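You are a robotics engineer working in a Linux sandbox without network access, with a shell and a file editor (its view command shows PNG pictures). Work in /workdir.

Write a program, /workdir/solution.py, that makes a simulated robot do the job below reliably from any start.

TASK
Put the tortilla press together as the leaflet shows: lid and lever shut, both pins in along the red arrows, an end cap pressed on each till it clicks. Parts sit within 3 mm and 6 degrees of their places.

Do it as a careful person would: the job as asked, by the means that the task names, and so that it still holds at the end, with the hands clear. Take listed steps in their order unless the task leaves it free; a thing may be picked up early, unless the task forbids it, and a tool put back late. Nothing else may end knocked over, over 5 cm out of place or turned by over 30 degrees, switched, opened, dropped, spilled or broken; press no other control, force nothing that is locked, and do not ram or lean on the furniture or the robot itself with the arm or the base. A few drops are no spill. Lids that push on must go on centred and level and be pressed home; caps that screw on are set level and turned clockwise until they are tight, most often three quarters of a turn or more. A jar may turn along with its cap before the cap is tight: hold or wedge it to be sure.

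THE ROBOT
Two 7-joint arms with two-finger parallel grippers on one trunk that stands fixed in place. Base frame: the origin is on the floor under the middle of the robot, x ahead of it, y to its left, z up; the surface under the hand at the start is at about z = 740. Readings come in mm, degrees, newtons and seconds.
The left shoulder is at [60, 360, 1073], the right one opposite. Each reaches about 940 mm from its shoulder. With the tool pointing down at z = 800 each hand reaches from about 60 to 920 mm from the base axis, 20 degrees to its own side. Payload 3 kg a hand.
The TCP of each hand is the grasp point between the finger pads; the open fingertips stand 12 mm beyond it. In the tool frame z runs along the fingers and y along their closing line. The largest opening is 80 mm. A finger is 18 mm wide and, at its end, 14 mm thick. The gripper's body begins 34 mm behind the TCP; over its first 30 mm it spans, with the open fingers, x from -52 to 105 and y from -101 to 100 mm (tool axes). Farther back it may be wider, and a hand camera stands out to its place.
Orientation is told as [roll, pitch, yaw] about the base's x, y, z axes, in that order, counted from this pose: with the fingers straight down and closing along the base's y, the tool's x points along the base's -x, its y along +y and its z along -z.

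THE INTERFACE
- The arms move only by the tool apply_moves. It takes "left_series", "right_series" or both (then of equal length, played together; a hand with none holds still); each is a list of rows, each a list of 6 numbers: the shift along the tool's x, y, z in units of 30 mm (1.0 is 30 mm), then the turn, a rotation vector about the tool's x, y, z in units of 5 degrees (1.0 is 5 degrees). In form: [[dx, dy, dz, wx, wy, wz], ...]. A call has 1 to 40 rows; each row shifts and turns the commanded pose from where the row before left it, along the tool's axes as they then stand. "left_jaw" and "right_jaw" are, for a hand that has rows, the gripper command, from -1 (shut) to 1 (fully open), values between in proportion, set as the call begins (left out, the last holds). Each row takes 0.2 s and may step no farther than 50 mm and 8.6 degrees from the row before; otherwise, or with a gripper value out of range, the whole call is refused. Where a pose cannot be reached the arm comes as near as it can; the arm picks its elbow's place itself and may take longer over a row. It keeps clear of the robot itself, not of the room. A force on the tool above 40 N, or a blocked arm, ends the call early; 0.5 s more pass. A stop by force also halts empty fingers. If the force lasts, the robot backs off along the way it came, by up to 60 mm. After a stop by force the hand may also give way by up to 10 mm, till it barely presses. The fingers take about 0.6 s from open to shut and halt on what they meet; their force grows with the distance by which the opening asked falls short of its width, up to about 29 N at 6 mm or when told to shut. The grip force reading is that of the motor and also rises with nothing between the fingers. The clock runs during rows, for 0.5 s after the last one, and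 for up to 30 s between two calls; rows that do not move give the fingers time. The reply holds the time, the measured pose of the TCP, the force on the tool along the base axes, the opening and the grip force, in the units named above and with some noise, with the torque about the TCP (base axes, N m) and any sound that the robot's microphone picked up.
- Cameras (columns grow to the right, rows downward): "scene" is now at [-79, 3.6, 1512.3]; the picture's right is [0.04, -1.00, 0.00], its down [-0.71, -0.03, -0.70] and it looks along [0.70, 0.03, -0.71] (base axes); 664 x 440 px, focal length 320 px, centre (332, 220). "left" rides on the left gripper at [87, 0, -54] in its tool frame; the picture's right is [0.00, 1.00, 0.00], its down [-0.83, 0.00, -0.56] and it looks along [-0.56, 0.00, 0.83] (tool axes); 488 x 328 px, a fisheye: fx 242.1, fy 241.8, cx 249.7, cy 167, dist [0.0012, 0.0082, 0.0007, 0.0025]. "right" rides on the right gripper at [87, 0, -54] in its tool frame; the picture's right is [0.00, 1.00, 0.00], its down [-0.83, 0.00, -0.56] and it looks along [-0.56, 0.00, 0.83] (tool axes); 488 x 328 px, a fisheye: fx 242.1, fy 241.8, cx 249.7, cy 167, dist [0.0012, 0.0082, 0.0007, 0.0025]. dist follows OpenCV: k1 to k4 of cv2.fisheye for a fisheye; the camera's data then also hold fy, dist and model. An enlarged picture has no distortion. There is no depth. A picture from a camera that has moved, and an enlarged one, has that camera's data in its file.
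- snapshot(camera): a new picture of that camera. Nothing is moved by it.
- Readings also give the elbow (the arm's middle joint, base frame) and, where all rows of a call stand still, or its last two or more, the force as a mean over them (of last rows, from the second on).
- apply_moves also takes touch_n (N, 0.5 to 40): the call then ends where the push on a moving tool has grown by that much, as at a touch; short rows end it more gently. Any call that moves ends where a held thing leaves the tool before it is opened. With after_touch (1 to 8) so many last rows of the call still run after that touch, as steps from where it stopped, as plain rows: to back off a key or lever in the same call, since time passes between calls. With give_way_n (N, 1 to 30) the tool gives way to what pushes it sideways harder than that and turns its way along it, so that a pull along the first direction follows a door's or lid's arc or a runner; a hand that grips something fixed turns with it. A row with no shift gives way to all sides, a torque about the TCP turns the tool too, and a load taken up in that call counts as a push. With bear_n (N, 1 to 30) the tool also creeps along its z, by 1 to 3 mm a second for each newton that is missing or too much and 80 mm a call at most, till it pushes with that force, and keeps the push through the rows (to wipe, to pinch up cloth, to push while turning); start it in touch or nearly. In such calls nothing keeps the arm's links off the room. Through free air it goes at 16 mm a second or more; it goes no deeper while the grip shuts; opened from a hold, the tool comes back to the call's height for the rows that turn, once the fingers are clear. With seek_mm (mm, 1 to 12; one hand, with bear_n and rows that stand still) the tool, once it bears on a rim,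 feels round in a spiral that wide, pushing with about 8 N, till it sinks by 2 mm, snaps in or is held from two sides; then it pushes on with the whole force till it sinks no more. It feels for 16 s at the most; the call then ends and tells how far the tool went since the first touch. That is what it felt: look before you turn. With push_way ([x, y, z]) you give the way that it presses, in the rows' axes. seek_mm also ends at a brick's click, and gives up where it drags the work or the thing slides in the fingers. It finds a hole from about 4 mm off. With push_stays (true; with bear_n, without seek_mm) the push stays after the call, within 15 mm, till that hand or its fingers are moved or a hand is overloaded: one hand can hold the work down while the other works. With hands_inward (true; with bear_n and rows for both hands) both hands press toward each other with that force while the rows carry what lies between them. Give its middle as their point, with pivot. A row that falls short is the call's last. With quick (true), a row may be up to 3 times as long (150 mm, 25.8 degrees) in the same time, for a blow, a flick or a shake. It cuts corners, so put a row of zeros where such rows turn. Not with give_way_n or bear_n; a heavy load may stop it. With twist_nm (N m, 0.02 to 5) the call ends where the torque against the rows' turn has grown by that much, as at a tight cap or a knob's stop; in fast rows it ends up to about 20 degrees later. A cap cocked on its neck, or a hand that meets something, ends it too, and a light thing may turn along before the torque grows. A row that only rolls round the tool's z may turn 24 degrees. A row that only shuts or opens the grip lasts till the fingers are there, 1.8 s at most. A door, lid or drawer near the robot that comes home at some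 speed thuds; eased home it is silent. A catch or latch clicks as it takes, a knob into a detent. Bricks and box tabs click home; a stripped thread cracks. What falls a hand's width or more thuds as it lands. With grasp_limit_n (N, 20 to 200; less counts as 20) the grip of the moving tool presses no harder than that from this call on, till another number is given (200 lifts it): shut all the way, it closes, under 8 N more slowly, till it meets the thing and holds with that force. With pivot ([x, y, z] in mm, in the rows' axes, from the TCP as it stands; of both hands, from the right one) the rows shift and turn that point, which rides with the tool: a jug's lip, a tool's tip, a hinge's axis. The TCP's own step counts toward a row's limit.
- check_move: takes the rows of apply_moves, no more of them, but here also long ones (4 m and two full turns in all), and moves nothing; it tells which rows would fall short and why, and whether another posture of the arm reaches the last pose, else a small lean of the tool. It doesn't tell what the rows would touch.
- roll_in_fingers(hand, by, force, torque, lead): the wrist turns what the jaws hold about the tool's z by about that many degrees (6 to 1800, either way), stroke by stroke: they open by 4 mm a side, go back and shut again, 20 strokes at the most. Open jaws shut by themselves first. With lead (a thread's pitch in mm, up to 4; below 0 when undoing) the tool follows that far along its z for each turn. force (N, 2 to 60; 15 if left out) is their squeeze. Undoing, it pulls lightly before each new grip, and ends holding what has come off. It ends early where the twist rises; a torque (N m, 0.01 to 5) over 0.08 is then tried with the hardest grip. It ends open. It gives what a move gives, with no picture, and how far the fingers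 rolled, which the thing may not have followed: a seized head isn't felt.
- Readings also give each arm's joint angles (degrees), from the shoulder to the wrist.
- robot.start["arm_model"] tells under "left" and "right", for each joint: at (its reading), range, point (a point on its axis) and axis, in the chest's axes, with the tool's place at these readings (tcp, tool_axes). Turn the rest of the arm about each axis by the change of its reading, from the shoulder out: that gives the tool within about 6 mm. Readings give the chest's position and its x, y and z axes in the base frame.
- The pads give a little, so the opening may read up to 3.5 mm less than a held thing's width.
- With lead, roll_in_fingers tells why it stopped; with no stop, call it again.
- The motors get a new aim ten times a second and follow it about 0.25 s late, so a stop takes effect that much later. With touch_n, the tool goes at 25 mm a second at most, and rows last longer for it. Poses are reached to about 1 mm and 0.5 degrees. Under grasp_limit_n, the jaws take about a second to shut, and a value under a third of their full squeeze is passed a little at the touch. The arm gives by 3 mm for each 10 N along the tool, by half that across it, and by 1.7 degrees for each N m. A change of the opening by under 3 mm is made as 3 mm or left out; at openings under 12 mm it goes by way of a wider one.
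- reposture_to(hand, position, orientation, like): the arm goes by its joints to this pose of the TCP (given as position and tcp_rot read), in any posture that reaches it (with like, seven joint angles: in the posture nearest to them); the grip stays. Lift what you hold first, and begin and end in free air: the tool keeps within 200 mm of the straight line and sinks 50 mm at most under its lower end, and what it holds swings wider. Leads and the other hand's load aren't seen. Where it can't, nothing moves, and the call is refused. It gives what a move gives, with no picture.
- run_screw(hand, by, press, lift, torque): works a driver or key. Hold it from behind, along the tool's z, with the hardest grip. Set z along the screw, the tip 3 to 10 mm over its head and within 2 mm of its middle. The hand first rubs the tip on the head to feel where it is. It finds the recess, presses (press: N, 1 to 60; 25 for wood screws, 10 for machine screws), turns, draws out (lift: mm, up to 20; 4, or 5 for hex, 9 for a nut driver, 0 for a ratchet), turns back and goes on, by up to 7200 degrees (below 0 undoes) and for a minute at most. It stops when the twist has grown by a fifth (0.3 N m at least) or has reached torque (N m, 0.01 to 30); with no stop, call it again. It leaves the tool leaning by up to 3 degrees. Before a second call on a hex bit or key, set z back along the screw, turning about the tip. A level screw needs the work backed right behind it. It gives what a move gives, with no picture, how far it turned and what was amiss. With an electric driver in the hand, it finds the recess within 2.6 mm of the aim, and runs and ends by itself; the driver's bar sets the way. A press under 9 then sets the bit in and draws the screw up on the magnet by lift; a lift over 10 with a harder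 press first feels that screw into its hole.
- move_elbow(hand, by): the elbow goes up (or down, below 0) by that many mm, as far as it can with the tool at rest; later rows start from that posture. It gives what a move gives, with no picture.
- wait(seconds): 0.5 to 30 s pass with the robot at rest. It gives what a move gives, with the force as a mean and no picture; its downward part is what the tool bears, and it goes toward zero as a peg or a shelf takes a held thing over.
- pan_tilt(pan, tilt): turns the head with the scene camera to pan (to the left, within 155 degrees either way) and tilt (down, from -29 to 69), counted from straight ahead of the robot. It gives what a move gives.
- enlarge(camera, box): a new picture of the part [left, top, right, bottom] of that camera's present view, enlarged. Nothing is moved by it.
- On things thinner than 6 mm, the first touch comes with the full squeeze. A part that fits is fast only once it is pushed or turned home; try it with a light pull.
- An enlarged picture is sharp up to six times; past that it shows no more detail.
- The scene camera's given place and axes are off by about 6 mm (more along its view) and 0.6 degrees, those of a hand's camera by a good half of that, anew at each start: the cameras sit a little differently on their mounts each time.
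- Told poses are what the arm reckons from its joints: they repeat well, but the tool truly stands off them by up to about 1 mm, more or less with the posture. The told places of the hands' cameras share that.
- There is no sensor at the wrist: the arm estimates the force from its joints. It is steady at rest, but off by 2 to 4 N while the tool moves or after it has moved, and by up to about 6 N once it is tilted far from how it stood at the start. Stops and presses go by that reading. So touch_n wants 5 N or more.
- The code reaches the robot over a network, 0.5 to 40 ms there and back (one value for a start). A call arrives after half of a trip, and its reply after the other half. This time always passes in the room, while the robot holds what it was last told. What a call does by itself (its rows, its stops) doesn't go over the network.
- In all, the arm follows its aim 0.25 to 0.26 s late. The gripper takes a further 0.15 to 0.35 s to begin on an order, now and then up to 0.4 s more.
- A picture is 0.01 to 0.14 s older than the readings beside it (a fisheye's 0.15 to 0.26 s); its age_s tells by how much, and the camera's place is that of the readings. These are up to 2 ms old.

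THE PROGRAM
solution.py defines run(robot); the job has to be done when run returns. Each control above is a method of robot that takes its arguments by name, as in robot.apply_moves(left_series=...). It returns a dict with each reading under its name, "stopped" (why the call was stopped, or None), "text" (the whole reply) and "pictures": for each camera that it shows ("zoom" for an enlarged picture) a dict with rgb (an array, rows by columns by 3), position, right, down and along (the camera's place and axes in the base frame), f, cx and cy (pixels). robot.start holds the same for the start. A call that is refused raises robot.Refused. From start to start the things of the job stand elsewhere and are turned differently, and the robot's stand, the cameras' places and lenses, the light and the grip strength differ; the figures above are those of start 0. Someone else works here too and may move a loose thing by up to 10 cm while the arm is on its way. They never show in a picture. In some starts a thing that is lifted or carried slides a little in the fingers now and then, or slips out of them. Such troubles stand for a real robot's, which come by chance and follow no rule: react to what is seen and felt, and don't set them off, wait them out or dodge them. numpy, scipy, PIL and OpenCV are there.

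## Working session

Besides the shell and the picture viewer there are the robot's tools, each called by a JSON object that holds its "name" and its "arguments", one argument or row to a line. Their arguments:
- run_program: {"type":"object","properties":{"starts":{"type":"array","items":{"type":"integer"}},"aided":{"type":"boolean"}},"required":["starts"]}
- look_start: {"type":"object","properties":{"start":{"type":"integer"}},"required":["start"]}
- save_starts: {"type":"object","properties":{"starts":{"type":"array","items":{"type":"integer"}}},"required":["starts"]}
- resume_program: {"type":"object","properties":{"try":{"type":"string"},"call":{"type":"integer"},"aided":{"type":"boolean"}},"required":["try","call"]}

Start 0 reads:
clock: 0.0
left_position: [604.6, 272.9, 1095.7]
left_tcp_rot: [0.0, 0.0, 0.0]
left_contact_force: [0.0, 0.0, 0.0]
left_wrist_torque: [0.0, 0.0, 0.0]
left_opening: 80.0
left_finger_force: 0.1
left_joint angles: [6.8, -0.3, 2.3, 115.2, 0.0, 65.1, 9.1]
left_elbow: [139.1, 347.0, 1389.0]
right_position: [586.1, -188.6, 1091.3]
right_tcp_rot: [0.0, 0.0, 0.0]
right_contact_force: [0.0, 0.0, 0.0]
right_wrist_torque: [0.0, 0.0, 0.0]
right_opening: 80.0
right_finger_force: 0.1
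right_joint angles: [13.9, 0.1, 4.2, 115.4, 0.0, 64.5, 18.1]
right_elbow: [139.1, -334.2, 1389.0]
chest position: [-0.0, 0.0, 1072.9]
chest axes: [[1.0, 0.0004, 0.0], [-0.0004, 1.0, 0.0], [0.0, 0.0, 1.0]]
head pan, tilt: [2.5, 45.4]
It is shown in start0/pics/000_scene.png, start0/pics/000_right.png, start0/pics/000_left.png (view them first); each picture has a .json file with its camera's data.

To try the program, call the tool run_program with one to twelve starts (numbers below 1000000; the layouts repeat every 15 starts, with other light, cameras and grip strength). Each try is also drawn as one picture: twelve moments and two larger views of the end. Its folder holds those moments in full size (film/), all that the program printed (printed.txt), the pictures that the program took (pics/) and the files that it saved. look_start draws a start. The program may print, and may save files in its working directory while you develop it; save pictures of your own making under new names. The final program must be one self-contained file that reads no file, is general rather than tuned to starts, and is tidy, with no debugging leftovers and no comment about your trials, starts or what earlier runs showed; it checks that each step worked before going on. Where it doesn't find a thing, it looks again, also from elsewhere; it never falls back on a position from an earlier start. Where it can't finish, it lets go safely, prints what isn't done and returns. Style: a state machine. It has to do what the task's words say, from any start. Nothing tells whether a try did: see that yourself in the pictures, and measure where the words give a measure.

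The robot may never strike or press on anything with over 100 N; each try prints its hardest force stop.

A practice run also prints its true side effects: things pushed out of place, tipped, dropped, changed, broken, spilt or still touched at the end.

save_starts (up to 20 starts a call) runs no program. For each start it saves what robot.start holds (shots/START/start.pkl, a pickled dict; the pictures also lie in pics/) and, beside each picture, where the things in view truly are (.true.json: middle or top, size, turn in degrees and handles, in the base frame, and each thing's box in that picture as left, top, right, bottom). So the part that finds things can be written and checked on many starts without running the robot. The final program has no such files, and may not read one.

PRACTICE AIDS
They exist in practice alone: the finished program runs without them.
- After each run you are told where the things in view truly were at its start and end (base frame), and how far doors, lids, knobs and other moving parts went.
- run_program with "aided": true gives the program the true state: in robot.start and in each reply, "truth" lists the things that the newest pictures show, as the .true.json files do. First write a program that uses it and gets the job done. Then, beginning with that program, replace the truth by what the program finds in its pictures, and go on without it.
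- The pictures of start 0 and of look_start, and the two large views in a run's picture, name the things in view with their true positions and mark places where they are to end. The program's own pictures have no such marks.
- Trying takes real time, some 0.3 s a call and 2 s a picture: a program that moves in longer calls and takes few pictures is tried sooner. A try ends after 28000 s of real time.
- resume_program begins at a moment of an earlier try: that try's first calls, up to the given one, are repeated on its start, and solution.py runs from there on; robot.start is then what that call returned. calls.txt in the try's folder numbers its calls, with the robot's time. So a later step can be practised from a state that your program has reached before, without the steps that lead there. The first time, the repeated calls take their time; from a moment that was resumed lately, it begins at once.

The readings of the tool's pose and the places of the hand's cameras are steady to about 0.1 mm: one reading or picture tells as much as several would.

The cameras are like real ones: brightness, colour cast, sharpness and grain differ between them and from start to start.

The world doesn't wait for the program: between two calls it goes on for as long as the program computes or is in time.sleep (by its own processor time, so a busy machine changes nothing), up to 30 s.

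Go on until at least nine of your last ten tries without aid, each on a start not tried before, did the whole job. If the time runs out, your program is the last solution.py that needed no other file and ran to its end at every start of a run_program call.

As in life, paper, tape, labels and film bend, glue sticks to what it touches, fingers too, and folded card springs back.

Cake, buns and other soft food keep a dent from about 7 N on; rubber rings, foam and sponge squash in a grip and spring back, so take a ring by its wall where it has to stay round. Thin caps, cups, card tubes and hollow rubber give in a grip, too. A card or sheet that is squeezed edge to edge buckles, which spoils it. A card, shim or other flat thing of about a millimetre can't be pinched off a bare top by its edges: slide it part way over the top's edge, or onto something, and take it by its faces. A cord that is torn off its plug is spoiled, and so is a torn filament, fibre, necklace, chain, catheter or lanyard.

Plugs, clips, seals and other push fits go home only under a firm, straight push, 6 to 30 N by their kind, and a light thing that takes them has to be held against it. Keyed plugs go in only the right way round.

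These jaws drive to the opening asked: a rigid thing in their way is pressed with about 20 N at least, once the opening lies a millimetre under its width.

```bash
cd /workdir; ls -laR . | head -50; cat start0/pics/*.json; nproc; python3 -c "import cv2, scipy, numpy; print(cv2.__version__, scipy.__version__, numpy.__version__)"
```

```text
.:
total 16
drwxr-xr-x  4 agent agent 4096 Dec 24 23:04 .
drwxr-xr-x 22 root  root  4096 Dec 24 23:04 ..
drwxr-xr-x  2 agent agent 4096 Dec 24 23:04 pics
drwxr-xr-x  3 agent agent 4096 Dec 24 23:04 start0

./pics:
total 8
drwxr-xr-x 2 agent agent 4096 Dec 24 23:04 .
drwxr-xr-x 4 agent agent 4096 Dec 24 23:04 ..

./start0:
total 12
drwxr-xr-x 3 agent agent 4096 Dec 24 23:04 .
drwxr-xr-x 4 agent agent 4096 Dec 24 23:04 ..
drwxr-xr-x 2 agent agent 4096 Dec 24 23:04 pics

./start0/pics:
total 896
drwxr-xr-x 2 agent agent   4096 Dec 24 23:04 .
drwxr-xr-x 3 agent agent   4096 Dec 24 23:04 ..
-rw-r--r-- 1 agent agent    268 Jan  1  1970 000_left.json
-rw-r--r-- 1 agent agent 210103 Jan  1  1970 000_left.png
-rw-r--r-- 1 agent agent    271 Jan  1  1970 000_right.json
-rw-r--r-- 1 agent agent 257649 Jan  1  1970 000_right.png
-rw-r--r-- 1 agent agent    192 Jan  1  1970 000_scene.json
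-rw-r--r-- 1 agent agent 424331 Jan  1  1970 000_scene.png
{"position": [518.4, 272.5, 1149.3], "right": [-0.0002, 1.0, 0.0002], "down": [0.8274, 0.0001, 0.5617], "along": [0.5617, 0.0002, -0.8274], "f": 242.1, "cx": 249.7, "cy": 167.0, "fy": 241.8, "dist": [0.0012, 0.0082, 0.0007, 0.0025], "model": "fisheye", "age_s": 0.195}{"position": [500.4, -187.7, 1144.9], "right": [-0.0001, 1.0, -0.0001], "down": [0.8274, 0.0002, 0.5615], "along": [0.5615, -0.0001, -0.8274], "f": 242.1, "cx": 249.7, "cy": 167.0, "fy": 241.8, "dist": [0.0012, 0.0082, 0.0007, 0.0025], "model": "fisheye", "age_s": 0.224}{"position": [-79.0, 3.6, 1512.3], "right": [0.0439, -0.999, 0.0], "down": [-0.711, -0.0313, -0.7025], "along": [0.7018, 0.0309, -0.7117], "f": 320.4, "cx": 332.0, "cy": 220.0, "age_s": 0.118}2
4.12.0 1.16.1 2.3.5
```

View /workdir/start0/pics/000_scene.png

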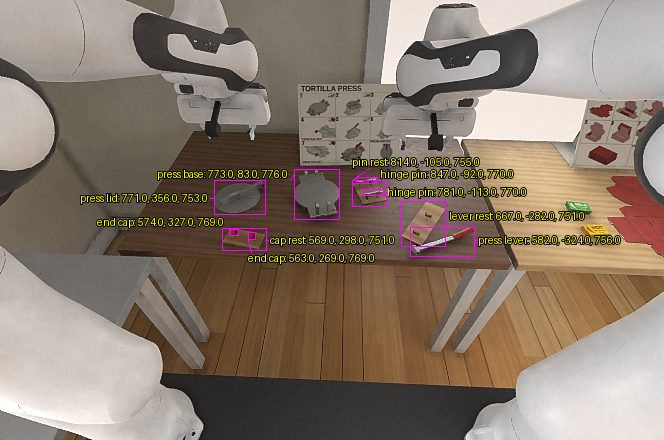

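View /workdir/start0/pics/000_right.png

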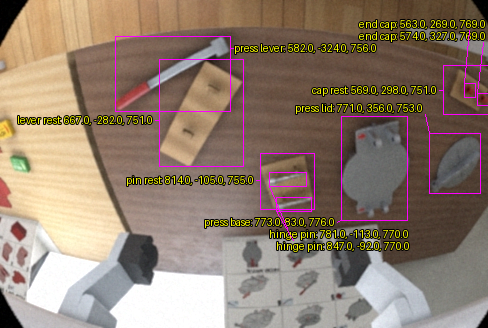

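View /workdir/start0/pics/000_left.png

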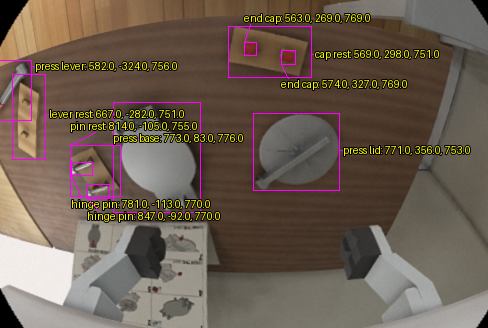

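{"name": "save_starts", "arguments": {
  "starts": [0,1,2,3,4,5,6,7,8,9,10,11,12,13,14]
}}

```text
shots/0: start.pkl, pics/000_scene.true.json, pics/000_right.true.json, pics/000_left.true.json
shots/1: start.pkl, pics/000_scene.true.json, pics/000_right.true.json, pics/000_left.true.json
shots/2: start.pkl, pics/000_scene.true.json, pics/000_right.true.json, pics/000_left.true.json
shots/3: start.pkl, pics/000_scene.true.json, pics/000_right.true.json, pics/000_left.true.json
shots/4: start.pkl, pics/000_scene.true.json, pics/000_right.true.json, pics/000_left.true.json
shots/5: start.pkl, pics/000_scene.true.json, pics/000_right.true.json, pics/000_left.true.json
shots/6: start.pkl, pics/000_scene.true.json, pics/000_right.true.json, pics/000_left.true.json
shots/7: start.pkl, pics/000_scene.true.json, pics/000_right.true.json, pics/000_left.true.json
shots/8: start.pkl, pics/000_scene.true.json, pics/000_right.true.json, pics/000_left.true.json
shots/9: start.pkl, pics/000_scene.true.json, pics/000_right.true.json, pics/000_left.true.json
shots/10: start.pkl, pics/000_scene.true.json, pics/000_right.true.json, pics/000_left.true.json
shots/11: start.pkl, pics/000_scene.true.json, pics/000_right.true.json, pics/000_left.true.json
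shots/12: start.pkl, pics/000_scene.true.json, pics/000_right.true.json, pics/000_left.true.json
shots/13: start.pkl, pics/000_scene.true.json, pics/000_right.true.json, pics/000_left.true.json
shots/14: start.pkl, pics/000_scene.true.json, pics/000_right.true.json, pics/000_left.true.json
```

```bash
cd /workdir; cat > solution.py <<'EOF'
def run(robot):
    print(robot.start.keys())
    for k,v in robot.start.items():
        if k!='pictures': print(k, v)
    print([m for m in dir(robot) if not m.startswith('_')])
    r=robot.enlarge(camera='scene', box=[290,75,410,175])
    print(r['text'])
    print({k:v for k,v in r['pictures']['zoom'].items() if k!='rgb'}, r['pictures']['zoom']['rgb'].shape)
    r=robot.enlarge(camera='scene', box=[280,160,400,230])
    r=robot.enlarge(camera='right', box=[220,230,380,328])
    r=robot.enlarge(camera='right', box=[330,110,420,225])
    r=robot.enlarge(camera='right', box=[100,30,260,170])
    r=robot.enlarge(camera='right', box=[250,145,325,215])
    r=robot.enlarge(camera='left', box=[245,105,345,195])
    r=robot.enlarge(camera='left', box=[220,20,320,85])
EOF
```

```text
(no output)
```

{"name": "run_program", "arguments": {
  "starts": [0],
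  "aided": true
}}

```text
start 0: the program ran to its end; ended at 0 s after 8 calls; force stops 0; side effects: none; picture: runs/002_start0/film.png
truly, at the start (base frame, mm): press base middle [773.0, 83.0, 776.0], turned -74.0 degrees; press lid middle [771.0, 356.0, 753.0], turned -139.0 degrees; press lever middle [582.0, -324.0, 756.0], turned -156.0 degrees; hinge pin middle [781.0, -113.0, 770.0], turned 17.0 degrees; hinge pin middle [847.0, -92.0, 770.0], turned 17.0 degrees; end cap middle [574.0, 327.0, 769.0], turned 169.0 degrees; end cap middle [563.0, 269.0, 769.0], turned 169.0 degrees; cap rest middle [569.0, 298.0, 751.0], turned -101.0 degrees; lever rest middle [667.0, -282.0, 751.0], turned -123.0 degrees; pin rest middle [814.0, -105.0, 755.0], turned -73.0 degrees
truly, at the end (base frame, mm): press base middle [773.0, 83.0, 776.0], turned -74.0 degrees; press lid middle [771.0, 356.0, 753.0], turned -139.0 degrees; press lever middle [582.0, -324.0, 756.0], turned -156.0 degrees; hinge pin middle [781.0, -113.0, 770.0], turned 17.0 degrees; hinge pin middle [847.0, -92.0, 770.0], turned 17.0 degrees; end cap middle [574.0, 327.0, 769.0], turned 169.0 degrees; end cap middle [563.0, 269.0, 769.0], turned 169.0 degrees; cap rest middle [569.0, 298.0, 751.0], turned -101.0 degrees; lever rest middle [667.0, -282.0, 751.0], turned -123.0 degrees; pin rest middle [814.0, -105.0, 755.0], turned -73.0 degrees
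: 17.0, 'tilt': 90, 'foot_top_z': [760.0, 780.0]}, {'name': 'end cap', 'centre': [574.0, 327.0, 769.0], 'size': [18.0, 18.0, 16.0], 'yaw': 169.0, 'tilt': 90, 'foot_top_z': [759.0, 779.0]}, {'name': 'end cap', 'centre': [563.0, 269.0, 769.0], 'size': [18.0, 18.0, 16.0], 'yaw': 169.0, 'tilt': 90, 'foot_top_z': [759.0, 779.0]}, {'name': 'cap rest', 'centre': [569.0, 298.0, 751.0], 'size': [120.0, 60.0, 22.0], 'yaw': -101.0, 'tilt': 0, 'foot_top_z': [740.0, 762.0]}, {'name': 'lever rest', 'centre': [667.0, -282.0, 751.0], 'size': [70.0, 200.0, 22.0], 'yaw': -123.0, 'tilt': 0, 'foot_top_z': [740.0, 762.0]}, {'name': 'pin rest', 'centre': [814.0, -105.0, 755.0], 'size': [90.0, 120.0, 30.0], 'yaw': -73.0, 'tilt': 0, 'foot_top_z': [740.0, 770.0]}]
arm_model {'left': {'at': [6.78, -0.34, 2.34, 115.22, -0.01, 65.12, 9.13], 'range': [[-164.0, 164.0], [-99.0, 99.0], [-164.0, 164.0], [6.0, 174.0], [-164.0, 164.0], [-33.0, 179.0], [-209.0, 119.0]], 'point': [[60.0, 360.0, 0.0], [60.0, 360.0, 0.0], [58.2, 360.2, 316.0], [139.6, 347.1, 316.5], [517.8, 286.4, 229.7], [517.8, 286.4, 229.7], [604.7, 272.5, 122.7]], 'axis': [[0.0, 0.0, -1.0], [0.1181, 0.993, 0.0], [0.0058, -0.0007, -1.0], [0.1585, 0.9874, 0.0002], [-0.8957, 0.1437, 0.4208], [0.1586, 0.9874, 0.0004], [0.0001, -0.0004, 1.0]], 'slides': [False, False, False, False, False, False, False], 'tcp': [604.7, 272.6, 22.7], 'tool_axes': [[-1.0, -0.0002, 0.0001], [-0.0002, 1.0, 0.0004], [-0.0001, 0.0004, -1.0]]}, 'right': {'at': [13.87, 0.08, 4.18, 115.38, -0.02, 64.54, 18.06], 'range': [[-164.0, 164.0], [-99.0, 99.0], [-164.0, 164.0], [6.0, 174.0], [-164.0, 164.0], [-33.0, 179.0], [-209.0, 119.0]], 'point': [[60.0, -360.0, 0.0], [60.0, -360.0, 0.0], [60.4, -359.9, 316.0], [138.9, -334.3, 315.9], [502.2, -215.9, 225.3], [502.2, -215.9,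 225.3], [585.9, -188.6, 118.3]], 'axis': [[0.0, 0.0, 1.0], [-0.2398, 0.9708, 0.0], [0.0014, 0.0003, 1.0], [-0.3099, 0.9508, 0.0001], [0.8584, 0.2799, -0.4299], [-0.31, 0.9507, -0.0001], [0.0, -0.0001, -1.0]], 'slides': [False, False, False, False, False, False, False], 'tcp': [585.9, -188.6, 18.3], 'tool_axes': [[-1.0, 0.0001, 0.0], [0.0001, 1.0, -0.0001], [0.0, -0.0001, -1.0]]}}
['Refused', 'start']
4.40 times; it has an f, cx and cy of its own
{'position': array([ -79. ,    3.7, 1512.3]), 'right': array([ 0.0438, -0.999 ,  0.    ]), 'down': array([-0.711 , -0.0312, -0.7025]), 'along': array([ 0.7018,  0.0307, -0.7117]), 'f': 1409.6, 'cx': 252.8, 'cy': 638.0, 'age_s': 0.104} (440, 664, 3)
```

```bash
cd /workdir; ls -R runs/002_start0; cat runs/002_start0/printed.txt | cut -c1-3000 | head -40; cat shots/0/pics/000_scene.true.json; cat runs/002_start0/calls.txt
```

```text
runs/002_start0:
calls.txt
film
film.png
pics
printed.txt
solution.py

runs/002_start0/film:
00_0s.png
01_0s.png
02_0s.png
03_0s.png
04_0s.png
05_0s.png
06_0s.png
07_0s.png
08_0s.png
09_0s.png
10_0s.png
11_0s.png

runs/002_start0/pics:
000_left.json
000_left.png
000_right.json
000_right.png
000_scene.json
000_scene.png
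001_zoom.json
001_zoom.png
002_zoom.json
002_zoom.png
003_zoom.json
003_zoom.png
004_zoom.json
004_zoom.png
005_zoom.json
005_zoom.png
006_zoom.json
006_zoom.png
007_zoom.json
007_zoom.png
008_zoom.json
008_zoom.png
dict_keys(['stopped', 'text', 'clock', 'left_position', 'left_tcp_rot', 'left_contact_force', 'left_wrist_torque', 'left_opening', 'left_finger_force', 'left_joint angles', 'left_elbow', 'right_position', 'right_tcp_rot', 'right_contact_force', 'right_wrist_torque', 'right_opening', 'right_finger_force', 'right_joint angles', 'right_elbow', 'chest position', 'chest axes', 'head pan, tilt', 'truth', 'pictures', 'arm_model'])
stopped None
text clock: 0.0
left_position: [604.6, 272.9, 1095.7]
left_tcp_rot: [0.0, 0.0, 0.0]
left_contact_force: [0.0, 0.0, 0.0]
left_wrist_torque: [0.0, 0.0, 0.0]
left_opening: 80.0
left_finger_force: 0.1
left_joint angles: [6.8, -0.3, 2.3, 115.2, 0.0, 65.1, 9.1]
left_elbow: [139.1, 347.0, 1389.0]
right_position: [586.1, -188.6, 1091.3]
right_tcp_rot: [0.0, 0.0, 0.0]
right_contact_force: [0.0, 0.0, 0.0]
right_wrist_torque: [0.0, 0.0, 0.0]
right_opening: 80.0
right_finger_force: 0.1
right_joint angles: [13.9, 0.1, 4.2, 115.4, 0.0, 64.5, 18.1]
right_elbow: [139.1, -334.2, 1389.0]
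chest position: [-0.0, 0.0, 1072.9]
chest axes: [[1.0, 0.0004, 0.0], [-0.0004, 1.0, 0.0], [0.0, 0.0, 1.0]]
head pan, tilt: [2.5, 45.4]
clock 0.0
left_position [604.6, 272.9, 1095.7]
left_tcp_rot [0.0, 0.0, 0.0]
left_contact_force [0.0, 0.0, 0.0]
left_wrist_torque [0.0, 0.0, 0.0]
left_opening 80.0
left_finger_force 0.1
left_joint angles [6.8, -0.3, 2.3, 115.2, 0.0, 65.1, 9.1]
left_elbow [139.1, 347.0, 1389.0]
right_position [586.1, -188.6, 1091.3]
right_tcp_rot [0.0, 0.0, 0.0]
right_contact_force [0.0, 0.0, 0.0]
right_wrist_torque [0.0, 0.0, 0.0]
right_opening 80.0
right_finger_force 0.1
right_joint angles [13.9, 0.1, 4.2, 115.4, 0.0, 64.5, 18.1]
right_elbow [139.1, -334.2, 1389.0]
chest position [-0.0, 0.0, 1072.9]
{"time_s": 0.0, "things": [{"name": "press base", "centre": [773.0, 83.0, 776.0], "size": [160.0, 224.0, 72.0], "yaw": -74.0, "tilt": 0, "foot_top_z": [740.0, 812.0], "box": [294, 169, 339, 219]}, {"name": "press lid", "centre": [771.0, 356.0, 753.0], "size": [160.0, 189.0, 26.0], "yaw": -139.0, "tilt": 0, "foot_top_z": [740.0, 766.0], "box": [214, 180, 265, 214]}, {"name": "press lever", "centre": [582.0, -324.0, 756.0], "size": [26.0, 223.0, 37.0], "yaw": -156.0, "tilt": 2, "foot_top_z": [734.0, 777.0], "box": [410, 227, 474, 256]}, {"name": "hinge pin", "centre": [781.0, -113.0, 770.0], "size": [18.0, 18.0, 73.0], "yaw": 17.0, "tilt": 90, "foot_top_z": [760.0, 780.0], "box": [362, 189, 383, 195]}, {"name": "hinge pin", "centre": [847.0, -92.0, 770.0], "size": [18.0, 18.0, 73.0], "yaw": 17.0, "tilt": 90, "foot_top_z": [760.0, 780.0], "box": [356, 177, 376, 183]}, {"name": "end cap", "centre": [574.0, 327.0, 769.0], "size": [18.0, 18.0, 16.0], "yaw": 169.0, "tilt": 90, "foot_top_z": [759.0, 779.0], "box": [230, 229, 238, 235]}, {"name": "end cap", "centre": [563.0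, 269.0, 769.0], "size": [18.0, 18.0, 16.0], "yaw": 169.0, "tilt": 90, "foot_top_z": [759.0, 779.0], "box": [248, 232, 255, 239]}, {"name": "cap rest", "centre": [569.0, 298.0, 751.0], "size": [120.0, 60.0, 22.0], "yaw": -101.0, "tilt": 0, "foot_top_z": [740.0, 762.0], "box": [222, 228, 266, 250]}, {"name": "lever rest", "centre": [667.0, -282.0, 751.0], "size": [70.0, 200.0, 22.0], "yaw": -123.0, "tilt": 0, "foot_top_z": [740.0, 762.0], "box": [401, 201, 445, 246]}, {"name": "pin rest", "centre": [814.0, -105.0, 755.0], "size": [90.0, 120.0, 30.0], "yaw": -73.0, "tilt": 0, "foot_top_z": [740.0, 770.0], "box": [352, 180, 387, 206]}]}1 0.0 s enlarge
2 0.0 s enlarge
3 0.0 s enlarge
4 0.1 s enlarge
5 0.1 s enlarge
6 0.1 s enlarge
7 0.1 s enlarge
8 0.1 s enlarge
```

View /workdir/runs/002_start0/film.png

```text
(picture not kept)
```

```bash
cd /workdir; mkdir -p tools v; cat > tools/mont.py <<'EOF'
import sys
from PIL import Image, ImageDraw
def mont(out, files, cols=2, scale=1.0):
    ims=[Image.open(f).convert('RGB') for f in files]
    ims=[i.resize((int(i.width*scale),int(i.height*scale)),Image.LANCZOS) for i in ims]
    w=max(i.width for i in ims); h=max(i.height for i in ims)
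    rows=(len(ims)+cols-1)//cols
    M=Image.new('RGB',(w*cols,h*rows))
    for k,i in enumerate(ims):
        d=ImageDraw.Draw(i); d.text((2,2),'/'.join(files[k].split('/')[-3:]).replace('pics/',''),fill=(255,255,0))
        M.paste(i,((k%cols)*w,(k//cols)*h))
    M.save(out)
if __name__=='__main__':
    mont(sys.argv[1], sys.argv[4:], int(sys.argv[2]), float(sys.argv[3]))
EOF
python3 tools/mont.py v/a.png 2 1 runs/002_start0/pics/00[1-4]_zoom.png;python3 tools/mont.py v/b.png 2 1.2 runs/002_start0/pics/00[5-8]_zoom.png
```

```text
(no output)
```

View /workdir/v/a.png

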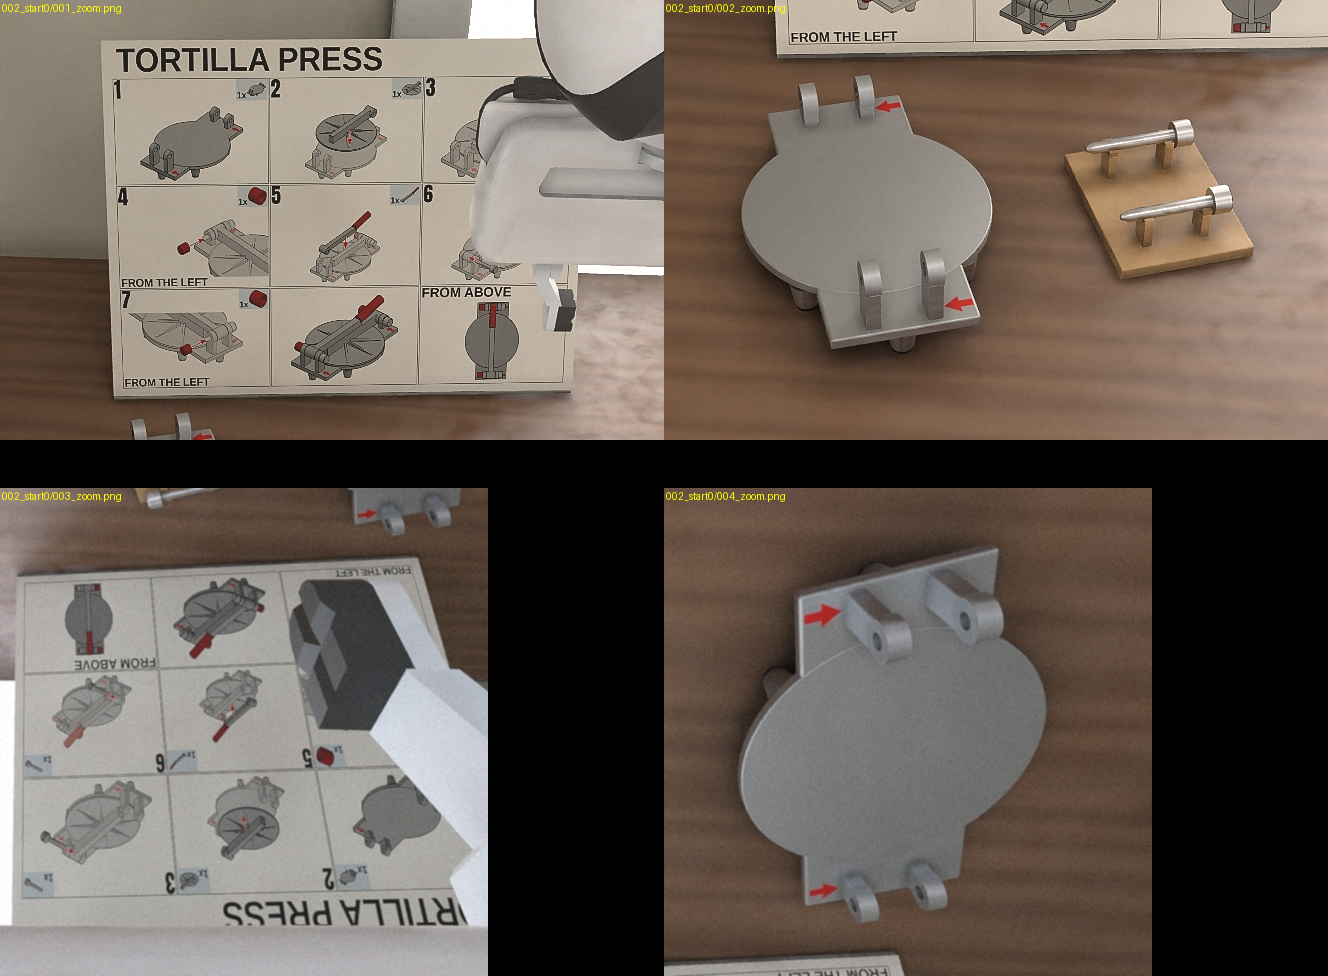

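View /workdir/v/b.png

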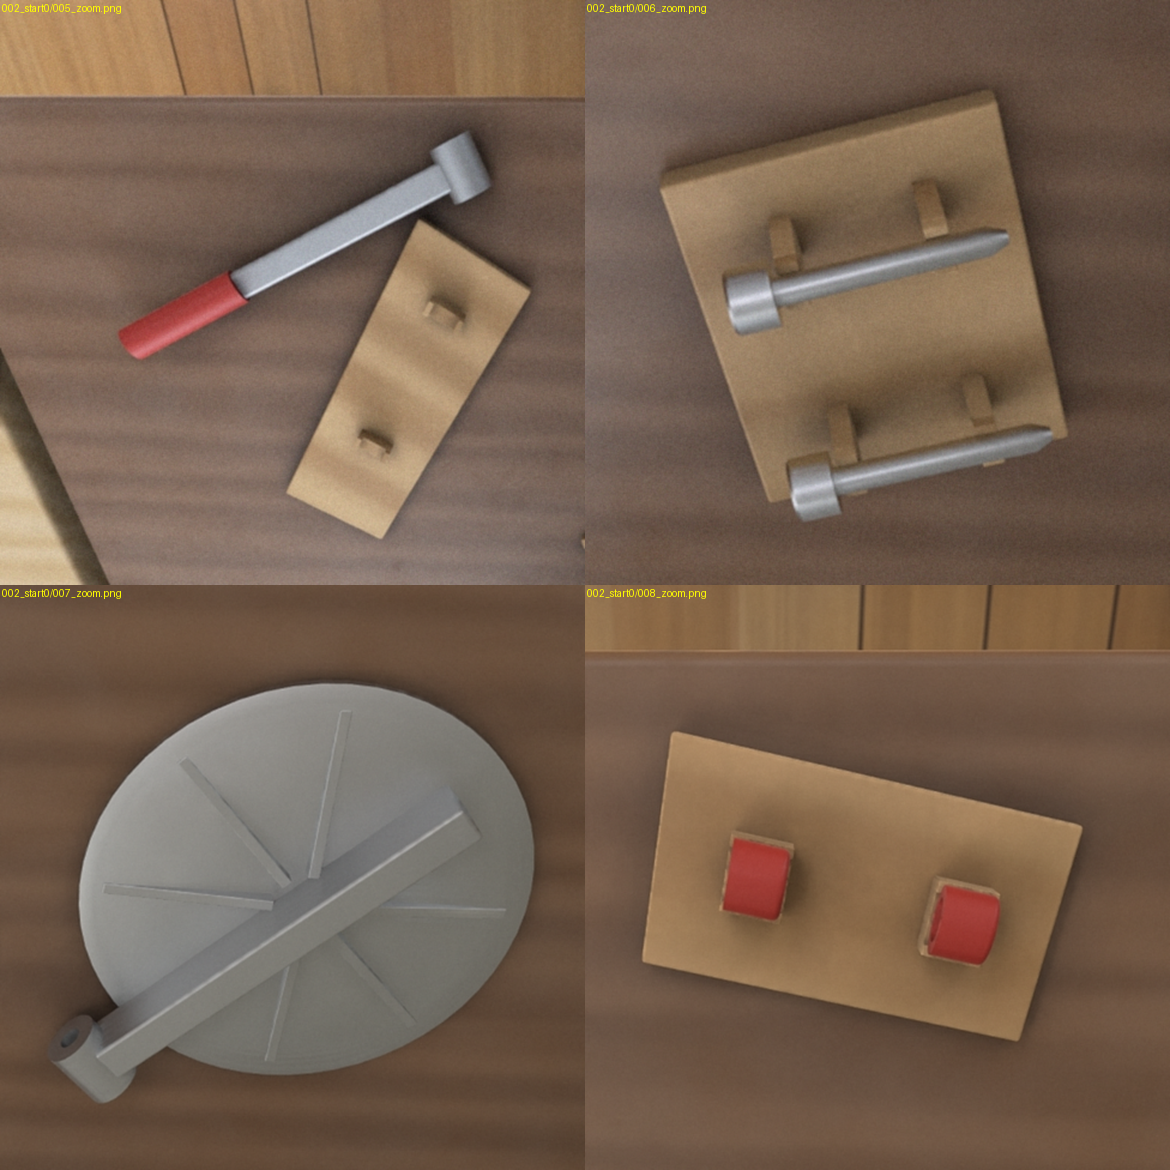

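```bash
cd /workdir; python3 - <<'EOF'
import json,glob,pickle
import numpy as np
for s in range(15):
    d=pickle.load(open(f'shots/{s}/start.pkl','rb'))
    print('==',s,d['left_position'],d['right_position'],d['chest position'],d['head pan, tilt'], d['pictures']['scene']['position'], d['pictures']['scene']['f'],d['pictures']['left']['f'],d['pictures']['right']['f'])
    T={}
    for c in ['scene','left','right']:
        for t in json.load(open(f'shots/{s}/pics/000_{c}.true.json'))['things']:
            T[(t['name'],tuple(t['centre']))]=t
    for k in sorted(T):
        t=T[k]; print('  ',t['name'],t['centre'],t['size'],t['yaw'],t['tilt'],t['foot_top_z'], {a:b for a,b in t.items() if a not in('name','centre','size','yaw','tilt','foot_top_z','box')} or '')
EOF
python3 tools/mont.py v/a.png 3 1 shots/{1,2,3,4,5,6}/pics/000_scene.png; python3 tools/mont.py v/b.png 3 1 shots/{7,8,9,10,11,12,13,14}/pics/000_scene.png
```

```text
== 0 [604.6, 272.9, 1095.7] [586.1, -188.6, 1091.3] [-0.0, 0.0, 1072.9] [2.5, 45.4] [ -79.     3.6 1512.3] 320.4 242.1 242.1
   cap rest [569.0, 298.0, 751.0] [120.0, 60.0, 22.0] -101.0 0 [740.0, 762.0] 
   end cap [563.0, 269.0, 769.0] [18.0, 18.0, 16.0] 169.0 90 [759.0, 779.0] 
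   end cap [574.0, 327.0, 769.0] [18.0, 18.0, 16.0] 169.0 90 [759.0, 779.0] 
   hinge pin [781.0, -113.0, 770.0] [18.0, 18.0, 73.0] 17.0 90 [760.0, 780.0] 
   hinge pin [847.0, -92.0, 770.0] [18.0, 18.0, 73.0] 17.0 90 [760.0, 780.0] 
   lever rest [667.0, -282.0, 751.0] [70.0, 200.0, 22.0] -123.0 0 [740.0, 762.0] 
   pin rest [814.0, -105.0, 755.0] [90.0, 120.0, 30.0] -73.0 0 [740.0, 770.0] 
   press base [773.0, 83.0, 776.0] [160.0, 224.0, 72.0] -74.0 0 [740.0, 812.0] 
   press lever [582.0, -324.0, 756.0] [26.0, 223.0, 37.0] -156.0 2 [734.0, 777.0] 
   press lid [771.0, 356.0, 753.0] [160.0, 189.0, 26.0] -139.0 0 [740.0, 766.0] 
== 1 [554.8, 190.8, 1089.8] [600.7, -304.3, 1059.7] [-0.1, 0.0, 1072.9] [4.7, 44.3] [ -78.2    7.  1513.9] 250.8 242.1 242.1
   cap rest [639.0, 341.0, 751.0] [120.0, 60.0, 22.0] -111.0 0 [740.0, 762.0] 
   end cap [627.0, 313.0, 769.0] [18.0, 18.0, 16.0] 159.0 90 [759.0, 779.0] 
   end cap [649.0, 369.0, 769.0] [18.0, 18.0, 16.0] 159.0 90 [759.0, 779.0] 
   hinge pin [740.0, -150.0, 770.0] [18.0, 18.0, 73.0] -3.0 90 [760.0, 780.0] 
   hinge pin [809.0, -154.0, 770.0] [18.0, 18.0, 73.0] -3.0 90 [760.0, 780.0] 
   lever rest [743.0, -269.0, 751.0] [70.0, 200.0, 22.0] -98.0 0 [740.0, 762.0] 
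   pin rest [774.0, -155.0, 755.0] [90.0, 120.0, 30.0] -93.0 0 [740.0, 770.0] 
   press base [695.0, 24.0, 776.0] [160.0, 224.0, 72.0] 93.0 0 [740.0, 812.0] 
   press lever [839.0, -282.0, 762.0] [26.0, 223.0, 37.0] 115.0 0 [744.0, 781.0] 
   press lid [830.0, 322.0, 753.0] [160.0, 189.0, 26.0] 38.0 0 [740.0, 766.0] 
== 2 [513.4, 318.9, 1092.8] [486.3, -204.7, 1079.6] [0.2, 0.1, 1073.0] [5.7, 44.2] [ -78.2    8.5 1514.1] 253.6 242.1 242.1
   cap rest [588.0, 360.0, 751.0] [120.0, 60.0, 22.0] -106.0 0 [740.0, 762.0] 
   end cap [579.0, 332.0, 769.0] [18.0, 18.0, 16.0] 164.0 90 [759.0, 779.0] 
   end cap [596.0, 389.0, 769.0] [18.0, 18.0, 16.0] 164.0 90 [759.0, 779.0] 
   hinge pin [610.0, -33.0, 770.0] [18.0, 18.0, 73.0] -2.0 90 [760.0, 780.0] 
   hinge pin [680.0, -35.0, 770.0] [18.0, 18.0, 73.0] -2.0 90 [760.0, 780.0] 
   lever rest [663.0, -199.0, 751.0] [70.0, 200.0, 22.0] -109.0 0 [740.0, 762.0] 
   pin rest [644.0, -36.0, 755.0] [90.0, 120.0, 30.0] -92.0 0 [740.0, 770.0] 
   press base [727.0, 147.0, 776.0] [160.0, 224.0, 72.0] 0.0 0 [740.0, 812.0] 
   press lever [678.0, -259.0, 760.0] [26.0, 223.0, 37.0] 104.0 10 [729.0, 791.0] 
   press lid [764.0, 426.0, 753.0] [160.0, 189.0, 26.0] 88.0 0 [740.0, 766.0] 
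== 3 [483.7, 242.2, 1014.5] [564.1, -234.4, 1097.2] [0.1, 0.1, 1073.0] [0.1, 44.2] [-7.790e+01  2.000e-01  1.514e+03] 272.5 242.1 242.1
   cap rest [567.0, 301.0, 751.0] [120.0, 60.0, 22.0] -97.0 0 [740.0, 762.0] 
   end cap [562.0, 272.0, 769.0] [18.0, 18.0, 16.0] 173.0 90 [759.0, 779.0] 
   end cap [570.0, 331.0, 769.0] [18.0, 18.0, 16.0] 173.0 90 [759.0, 779.0] 
   hinge pin [720.0, -69.0, 770.0] [18.0, 18.0, 73.0] 2.0 90 [760.0, 780.0] 
   hinge pin [790.0, -66.0, 770.0] [18.0, 18.0, 73.0] 2.0 90 [760.0, 780.0] 
   lever rest [830.0, -312.0, 751.0] [70.0, 200.0, 22.0] -113.0 0 [740.0, 762.0] 
   pin rest [754.0, -70.0, 755.0] [90.0, 120.0, 30.0] -88.0 0 [740.0, 770.0] 
   press base [784.0, 143.0, 776.0] [160.0, 224.0, 72.0] -97.0 0 [740.0, 812.0] 
   press lever [801.0, -329.0, 755.0] [26.0, 223.0, 37.0] -37.0 90 [742.0, 768.0] 
   press lid [809.0, 424.0, 753.0] [160.0, 189.0, 26.0] 158.0 0 [740.0, 766.0] 
== 4 [565.1, 242.0, 1008.9] [578.5, -206.6, 1015.7] [-0.0, -0.0, 1072.9] [1.6, 45.6] [ -79.1    2.3 1512. ] 267.1 242.1 242.1
   cap rest [574.0, 329.0, 751.0] [120.0, 60.0, 22.0] -82.0 0 [740.0, 762.0] 
   end cap [569.0, 359.0, 769.0] [18.0, 18.0, 16.0] -173.0 90 [759.0, 779.0] 
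   end cap [577.0, 299.0, 769.0] [18.0, 18.0, 16.0] -173.0 90 [759.0, 779.0] 
   hinge pin [701.0, -109.0, 770.0] [18.0, 18.0, 73.0] -17.0 90 [760.0, 780.0] 
   hinge pin [768.0, -129.0, 770.0] [18.0, 18.0, 73.0] -17.0 90 [760.0, 780.0] 
   lever rest [710.0, -238.0, 751.0] [70.0, 200.0, 22.0] -87.0 0 [740.0, 762.0] 
   pin rest [733.0, -121.0, 755.0] [90.0, 120.0, 30.0] -107.0 0 [740.0, 770.0] 
   press base [741.0, 70.0, 776.0] [160.0, 224.0, 72.0] -94.0 0 [740.0, 812.0] 
   press lever [654.0, -312.0, 756.0] [26.0, 223.0, 37.0] -117.0 2 [734.0, 777.0] 
   press lid [734.0, 292.0, 753.0] [160.0, 189.0, 26.0] -175.0 0 [740.0, 766.0] 
== 5 [581.5, 270.8, 998.8] [483.6, -220.2, 1088.1] [0.1, -0.1, 1073.1] [5.1, 43.6] [ -77.7    7.7 1514.9] 276.0 242.1 242.1
   cap rest [581.0, 289.0, 751.0] [120.0, 60.0, 22.0] -89.0 0 [740.0, 762.0] 
   end cap [580.0, 319.0, 769.0] [18.0, 18.0, 16.0] -179.0 90 [759.0, 779.0] 
   end cap [581.0, 259.0, 769.0] [18.0, 18.0, 16.0] -179.0 90 [759.0, 779.0] 
   hinge pin [653.0, -136.0, 770.0] [18.0, 18.0, 73.0] 19.0 90 [760.0, 780.0] 
   hinge pin [720.0, -114.0, 770.0] [18.0, 18.0, 73.0] 19.0 90 [760.0, 780.0] 
   lever rest [757.0, -310.0, 751.0] [70.0, 200.0, 22.0] -72.0 0 [740.0, 762.0] 
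   pin rest [687.0, -128.0, 755.0] [90.0, 120.0, 30.0] -71.0 0 [740.0, 770.0] 
   press base [697.0, 47.0, 776.0] [160.0, 224.0, 72.0] 86.0 0 [740.0, 812.0] 
   press lever [830.0, -179.0, 758.0] [26.0, 223.0, 37.0] 9.0 5 [730.0, 786.0] 
   press lid [787.0, 282.0, 753.0] [160.0, 189.0, 26.0] 50.0 0 [740.0, 766.0] 
== 6 [536.4, 199.6, 1051.8] [568.8, -253.7, 1070.7] [-0.1, 0.0, 1073.1] [2.0, 42.7] [ -76.7    3.1 1516.4] 317.7 242.1 242.1
   cap rest [677.0, 346.0, 751.0] [120.0, 60.0, 22.0] -107.0 0 [740.0, 762.0] 
   end cap [668.0, 317.0, 769.0] [18.0, 18.0, 16.0] 163.0 90 [759.0, 779.0] 
   end cap [685.0, 375.0, 769.0] [18.0, 18.0, 16.0] 163.0 90 [759.0, 779.0] 
   hinge pin [740.0, -129.0, 770.0] [18.0, 18.0, 73.0] 6.0 90 [760.0, 780.0] 
   hinge pin [810.0, -122.0, 770.0] [18.0, 18.0, 73.0] 6.0 90 [760.0, 780.0] 
   lever rest [827.0, -270.0, 751.0] [70.0, 200.0, 22.0] -105.0 0 [740.0, 762.0] 
   pin rest [775.0, -128.0, 755.0] [90.0, 120.0, 30.0] -84.0 0 [740.0, 770.0] 
   press base [808.0, 80.0, 776.0] [160.0, 224.0, 72.0] -44.0 0 [740.0, 812.0] 
   press lever [795.0, -360.0, 756.0] [26.0, 223.0, 37.0] -55.0 2 [734.0, 777.0] 
   press lid [881.0, 397.0, 753.0] [160.0, 189.0, 26.0] 71.0 0 [740.0, 766.0] 
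== 7 [493.8, 253.7, 1080.6] [512.0, -223.2, 1084.7] [0.0, -0.2, 1072.9] [-3.5, 44.8] [ -78.5   -5.1 1513.1] 257.4 242.1 242.1
   cap rest [610.0, 349.0, 751.0] [120.0, 60.0, 22.0] -92.0 0 [740.0, 762.0] 
   end cap [608.0, 319.0, 769.0] [18.0, 18.0, 16.0] 178.0 90 [759.0, 779.0] 
   end cap [610.0, 379.0, 769.0] [18.0, 18.0, 16.0] 178.0 90 [759.0, 779.0] 
   hinge pin [660.0, -152.0, 770.0] [18.0, 18.0, 73.0] 27.0 90 [760.0, 780.0] 
   hinge pin [722.0, -119.0, 770.0] [18.0, 18.0, 73.0] 27.0 90 [760.0, 780.0] 
   lever rest [661.0, -312.0, 751.0] [70.0, 200.0, 22.0] -112.0 0 [740.0, 762.0] 
   pin rest [691.0, -138.0, 755.0] [90.0, 120.0, 30.0] -62.0 0 [740.0, 770.0] 
   press base [691.0, 65.0, 776.0] [160.0, 224.0, 72.0] 90.0 0 [740.0, 812.0] 
   press lever [570.0, -357.0, 756.0] [26.0, 223.0, 37.0] 26.0 2 [734.0, 777.0] 
   press lid [787.0, 381.0, 753.0] [160.0, 189.0, 26.0] -63.0 0 [740.0, 766.0] 
== 8 [618.3, 293.4, 1000.6] [645.5, -233.3, 1086.2] [-0.2, 0.2, 1073.0] [2.9, 43.0] [ -75.7    4.4 1514.6] 283.8 242.1 242.1
   cap rest [615.0, 267.0, 751.0] [120.0, 60.0, 22.0] -85.0 0 [740.0, 762.0] 
   end cap [612.0, 296.0, 769.0] [18.0, 18.0, 16.0] -175.0 90 [759.0, 779.0] 
   end cap [617.0, 237.0, 769.0] [18.0, 18.0, 16.0] -175.0 90 [759.0, 779.0] 
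   hinge pin [675.0, -180.0, 770.0] [18.0, 18.0, 73.0] 32.0 90 [760.0, 780.0] 
   hinge pin [734.0, -142.0, 770.0] [18.0, 18.0, 73.0] 32.0 90 [760.0, 780.0] 
   lever rest [733.0, -305.0, 751.0] [70.0, 200.0, 22.0] -102.0 0 [740.0, 762.0] 
   pin rest [705.0, -163.0, 755.0] [90.0, 120.0, 30.0] -58.0 0 [740.0, 770.0] 
   press base [708.0, 105.0, 776.0] [160.0, 224.0, 72.0] -88.0 0 [740.0, 812.0] 
   press lever [824.0, -191.0, 756.0] [26.0, 223.0, 37.0] 172.0 2 [734.0, 777.0] 
   press lid [817.0, 413.0, 753.0] [160.0, 189.0, 26.0] 65.0 0 [740.0, 766.0] 
== 9 [480.2, 185.6, 1019.6] [621.0, -251.8, 1023.7] [0.1, -0.0, 1073.1] [9.2, 45.8] [ -80.3   13.5 1511.7] 329.7 242.1 242.1
   cap rest [590.0, 313.0, 751.0] [120.0, 60.0, 22.0] -94.0 0 [740.0, 762.0] 
   end cap [587.0, 283.0, 769.0] [18.0, 18.0, 16.0] 176.0 90 [759.0, 779.0] 
   end cap [591.0, 343.0, 769.0] [18.0, 18.0, 16.0] 176.0 90 [759.0, 779.0] 
   hinge pin [668.0, -92.0, 770.0] [18.0, 18.0, 73.0] -6.0 90 [760.0, 780.0] 
   hinge pin [737.0, -99.0, 770.0] [18.0, 18.0, 73.0] -6.0 90 [760.0, 780.0] 
   lever rest [809.0, -276.0, 751.0] [70.0, 200.0, 22.0] -57.0 0 [740.0, 762.0] 
   pin rest [702.0, -98.0, 755.0] [90.0, 120.0, 30.0] -96.0 0 [740.0, 770.0] 
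   press base [696.0, 95.0, 776.0] [160.0, 224.0, 72.0] -59.0 0 [740.0, 812.0] 
   press lever [874.0, -268.0, 762.0] [26.0, 223.0, 37.0] 13.0 0 [744.0, 781.0] 
   press lid [772.0, 374.0, 753.0] [160.0, 189.0, 26.0] 137.0 0 [740.0, 766.0] 
== 10 [518.9, 284.1, 1017.7] [622.4, -208.5, 1085.9] [0.1, 0.1, 1073.0] [-0.5, 44.4] [-7.8000e+01 -8.0000e-01  1.5138e+03] 313.6 242.1 242.1
   cap rest [642.0, 305.0, 751.0] [120.0, 60.0, 22.0] -109.0 0 [740.0, 762.0] 
   end cap [631.0, 277.0, 769.0] [18.0, 18.0, 16.0] 161.0 90 [759.0, 779.0] 
   end cap [650.0, 334.0, 769.0] [18.0, 18.0, 16.0] 161.0 90 [759.0, 779.0] 
   hinge pin [654.0, -121.0, 770.0] [18.0, 18.0, 73.0] 9.0 90 [760.0, 780.0] 
   hinge pin [723.0, -110.0, 770.0] [18.0, 18.0, 73.0] 9.0 90 [760.0, 780.0] 
   lever rest [718.0, -280.0, 751.0] [70.0, 200.0, 22.0] -64.0 0 [740.0, 762.0] 
   pin rest [689.0, -118.0, 755.0] [90.0, 120.0, 30.0] -81.0 0 [740.0, 770.0] 
   press base [727.0, 59.0, 776.0] [160.0, 224.0, 72.0] 88.0 0 [740.0, 812.0] 
   press lever [712.0, -249.0, 762.0] [26.0, 223.0, 37.0] -82.0 0 [744.0, 781.0] 
   press lid [811.0, 302.0, 753.0] [160.0, 189.0, 26.0] -87.0 0 [740.0, 766.0] 
== 11 [481.8, 213.9, 1059.4] [469.0, -216.2, 995.8] [-0.0, -0.1, 1073.0] [2.9, 44.6] [ -78.4    4.3 1513.4] 327.5 242.1 242.1
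   cap rest [591.0, 321.0, 751.0] [120.0, 60.0, 22.0] -88.0 0 [740.0, 762.0] 
   end cap [589.0, 351.0, 769.0] [18.0, 18.0, 16.0] -178.0 90 [759.0, 779.0] 
   end cap [591.0, 291.0, 769.0] [18.0, 18.0, 16.0] -178.0 90 [759.0, 779.0] 
   hinge pin [712.0, -98.0, 770.0] [18.0, 18.0, 73.0] -8.0 90 [760.0, 780.0] 
   hinge pin [782.0, -108.0, 770.0] [18.0, 18.0, 73.0] -8.0 90 [760.0, 780.0] 
   lever rest [783.0, -266.0, 751.0] [70.0, 200.0, 22.0] -64.0 0 [740.0, 762.0] 
   pin rest [746.0, -105.0, 755.0] [90.0, 120.0, 30.0] -98.0 0 [740.0, 770.0] 
   press base [724.0, 103.0, 776.0] [160.0, 224.0, 72.0] -101.0 0 [740.0, 812.0] 
   press lever [789.0, -313.0, 765.0] [26.0, 223.0, 37.0] -13.0 4 [739.0, 790.0] 
   press lid [791.0, 362.0, 753.0] [160.0, 189.0, 26.0] 93.0 0 [740.0, 766.0] 
== 12 [563.3, 265.5, 1065.6] [618.2, -248.4, 1057.1] [0.0, -0.0, 1072.9] [5.7, 43.5] [ -77.6    8.5 1515.2] 330.3 242.1 242.1
   cap rest [629.0, 262.0, 751.0] [120.0, 60.0, 22.0] -94.0 0 [740.0, 762.0] 
   end cap [627.0, 232.0, 769.0] [18.0, 18.0, 16.0] 176.0 90 [759.0, 779.0] 
   end cap [631.0, 292.0, 769.0] [18.0, 18.0, 16.0] 176.0 90 [759.0, 779.0] 
   hinge pin [711.0, -190.0, 770.0] [18.0, 18.0, 73.0] 1.0 90 [760.0, 780.0] 
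   hinge pin [781.0, -188.0, 770.0] [18.0, 18.0, 73.0] 1.0 90 [760.0, 780.0] 
   lever rest [800.0, -311.0, 751.0] [70.0, 200.0, 22.0] -92.0 0 [740.0, 762.0] 
   pin rest [746.0, -192.0, 755.0] [90.0, 120.0, 30.0] -89.0 0 [740.0, 770.0] 
   press base [699.0, 27.0, 776.0] [160.0, 224.0, 72.0] 136.0 0 [740.0, 812.0] 
   press lever [919.0, -179.0, 756.0] [26.0, 223.0, 37.0] 20.0 2 [734.0, 777.0] 
   press lid [826.0, 324.0, 753.0] [160.0, 189.0, 26.0] 122.0 0 [740.0, 766.0] 
== 13 [481.7, 251.7, 1051.9] [558.0, -214.2, 1089.7] [0.1, 0.1, 1073.1] [5.6, 44.2] [ -78.3    8.5 1514. ] 334.0 242.1 242.1
   cap rest [600.0, 319.0, 751.0] [120.0, 60.0, 22.0] -71.0 0 [740.0, 762.0] 
   end cap [589.0, 347.0, 769.0] [18.0, 18.0, 16.0] -161.0 90 [759.0, 779.0] 
   end cap [609.0, 290.0, 769.0] [18.0, 18.0, 16.0] -161.0 90 [759.0, 779.0] 
   hinge pin [724.0, -33.0, 770.0] [18.0, 18.0, 73.0] -25.0 90 [760.0, 780.0] 
   hinge pin [787.0, -63.0, 770.0] [18.0, 18.0, 73.0] -25.0 90 [760.0, 780.0] 
   lever rest [715.0, -220.0, 751.0] [70.0, 200.0, 22.0] -63.0 0 [740.0, 762.0] 
   pin rest [754.0, -50.0, 755.0] [90.0, 120.0, 30.0] -115.0 0 [740.0, 770.0] 
   press base [756.0, 115.0, 776.0] [160.0, 224.0, 72.0] 91.0 0 [740.0, 812.0] 
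   press lever [746.0, -267.0, 762.0] [26.0, 223.0, 37.0] 58.0 2 [740.0, 784.0] 
   press lid [792.0, 332.0, 753.0] [160.0, 189.0, 26.0] -120.0 0 [740.0, 766.0] 
== 14 [484.9, 329.7, 1022.7] [654.6, -209.4, 1046.9] [-0.2, -0.1, 1073.0] [-0.7, 43.5] [-7.4600e+01 -1.1000e+00  1.5126e+03] 255.7 242.1 242.1
   cap rest [576.0, 281.0, 751.0] [120.0, 60.0, 22.0] -105.0 0 [740.0, 762.0] 
   end cap [567.0, 252.0, 769.0] [18.0, 18.0, 16.0] 165.0 90 [759.0, 779.0] 
   end cap [583.0, 310.0, 769.0] [18.0, 18.0, 16.0] 165.0 90 [759.0, 779.0] 
   hinge pin [720.0, 37.0, 770.0] [18.0, 18.0, 73.0] -2.0 90 [760.0, 780.0] 
   hinge pin [789.0, 34.0, 770.0] [18.0, 18.0, 73.0] -2.0 90 [760.0, 780.0] 
   lever rest [803.0, -173.0, 751.0] [70.0, 200.0, 22.0] -70.0 0 [740.0, 762.0] 
   pin rest [754.0, 33.0, 755.0] [90.0, 120.0, 30.0] -92.0 0 [740.0, 770.0] 
   press base [777.0, 219.0, 776.0] [160.0, 224.0, 72.0] -67.0 0 [740.0, 812.0] 
   press lever [728.0, -235.0, 762.0] [26.0, 223.0, 37.0] -152.0 0 [744.0, 781.0] 
   press lid [786.0, 520.0, 753.0] [160.0, 189.0, 26.0] 163.0 0 [740.0, 766.0] 
```

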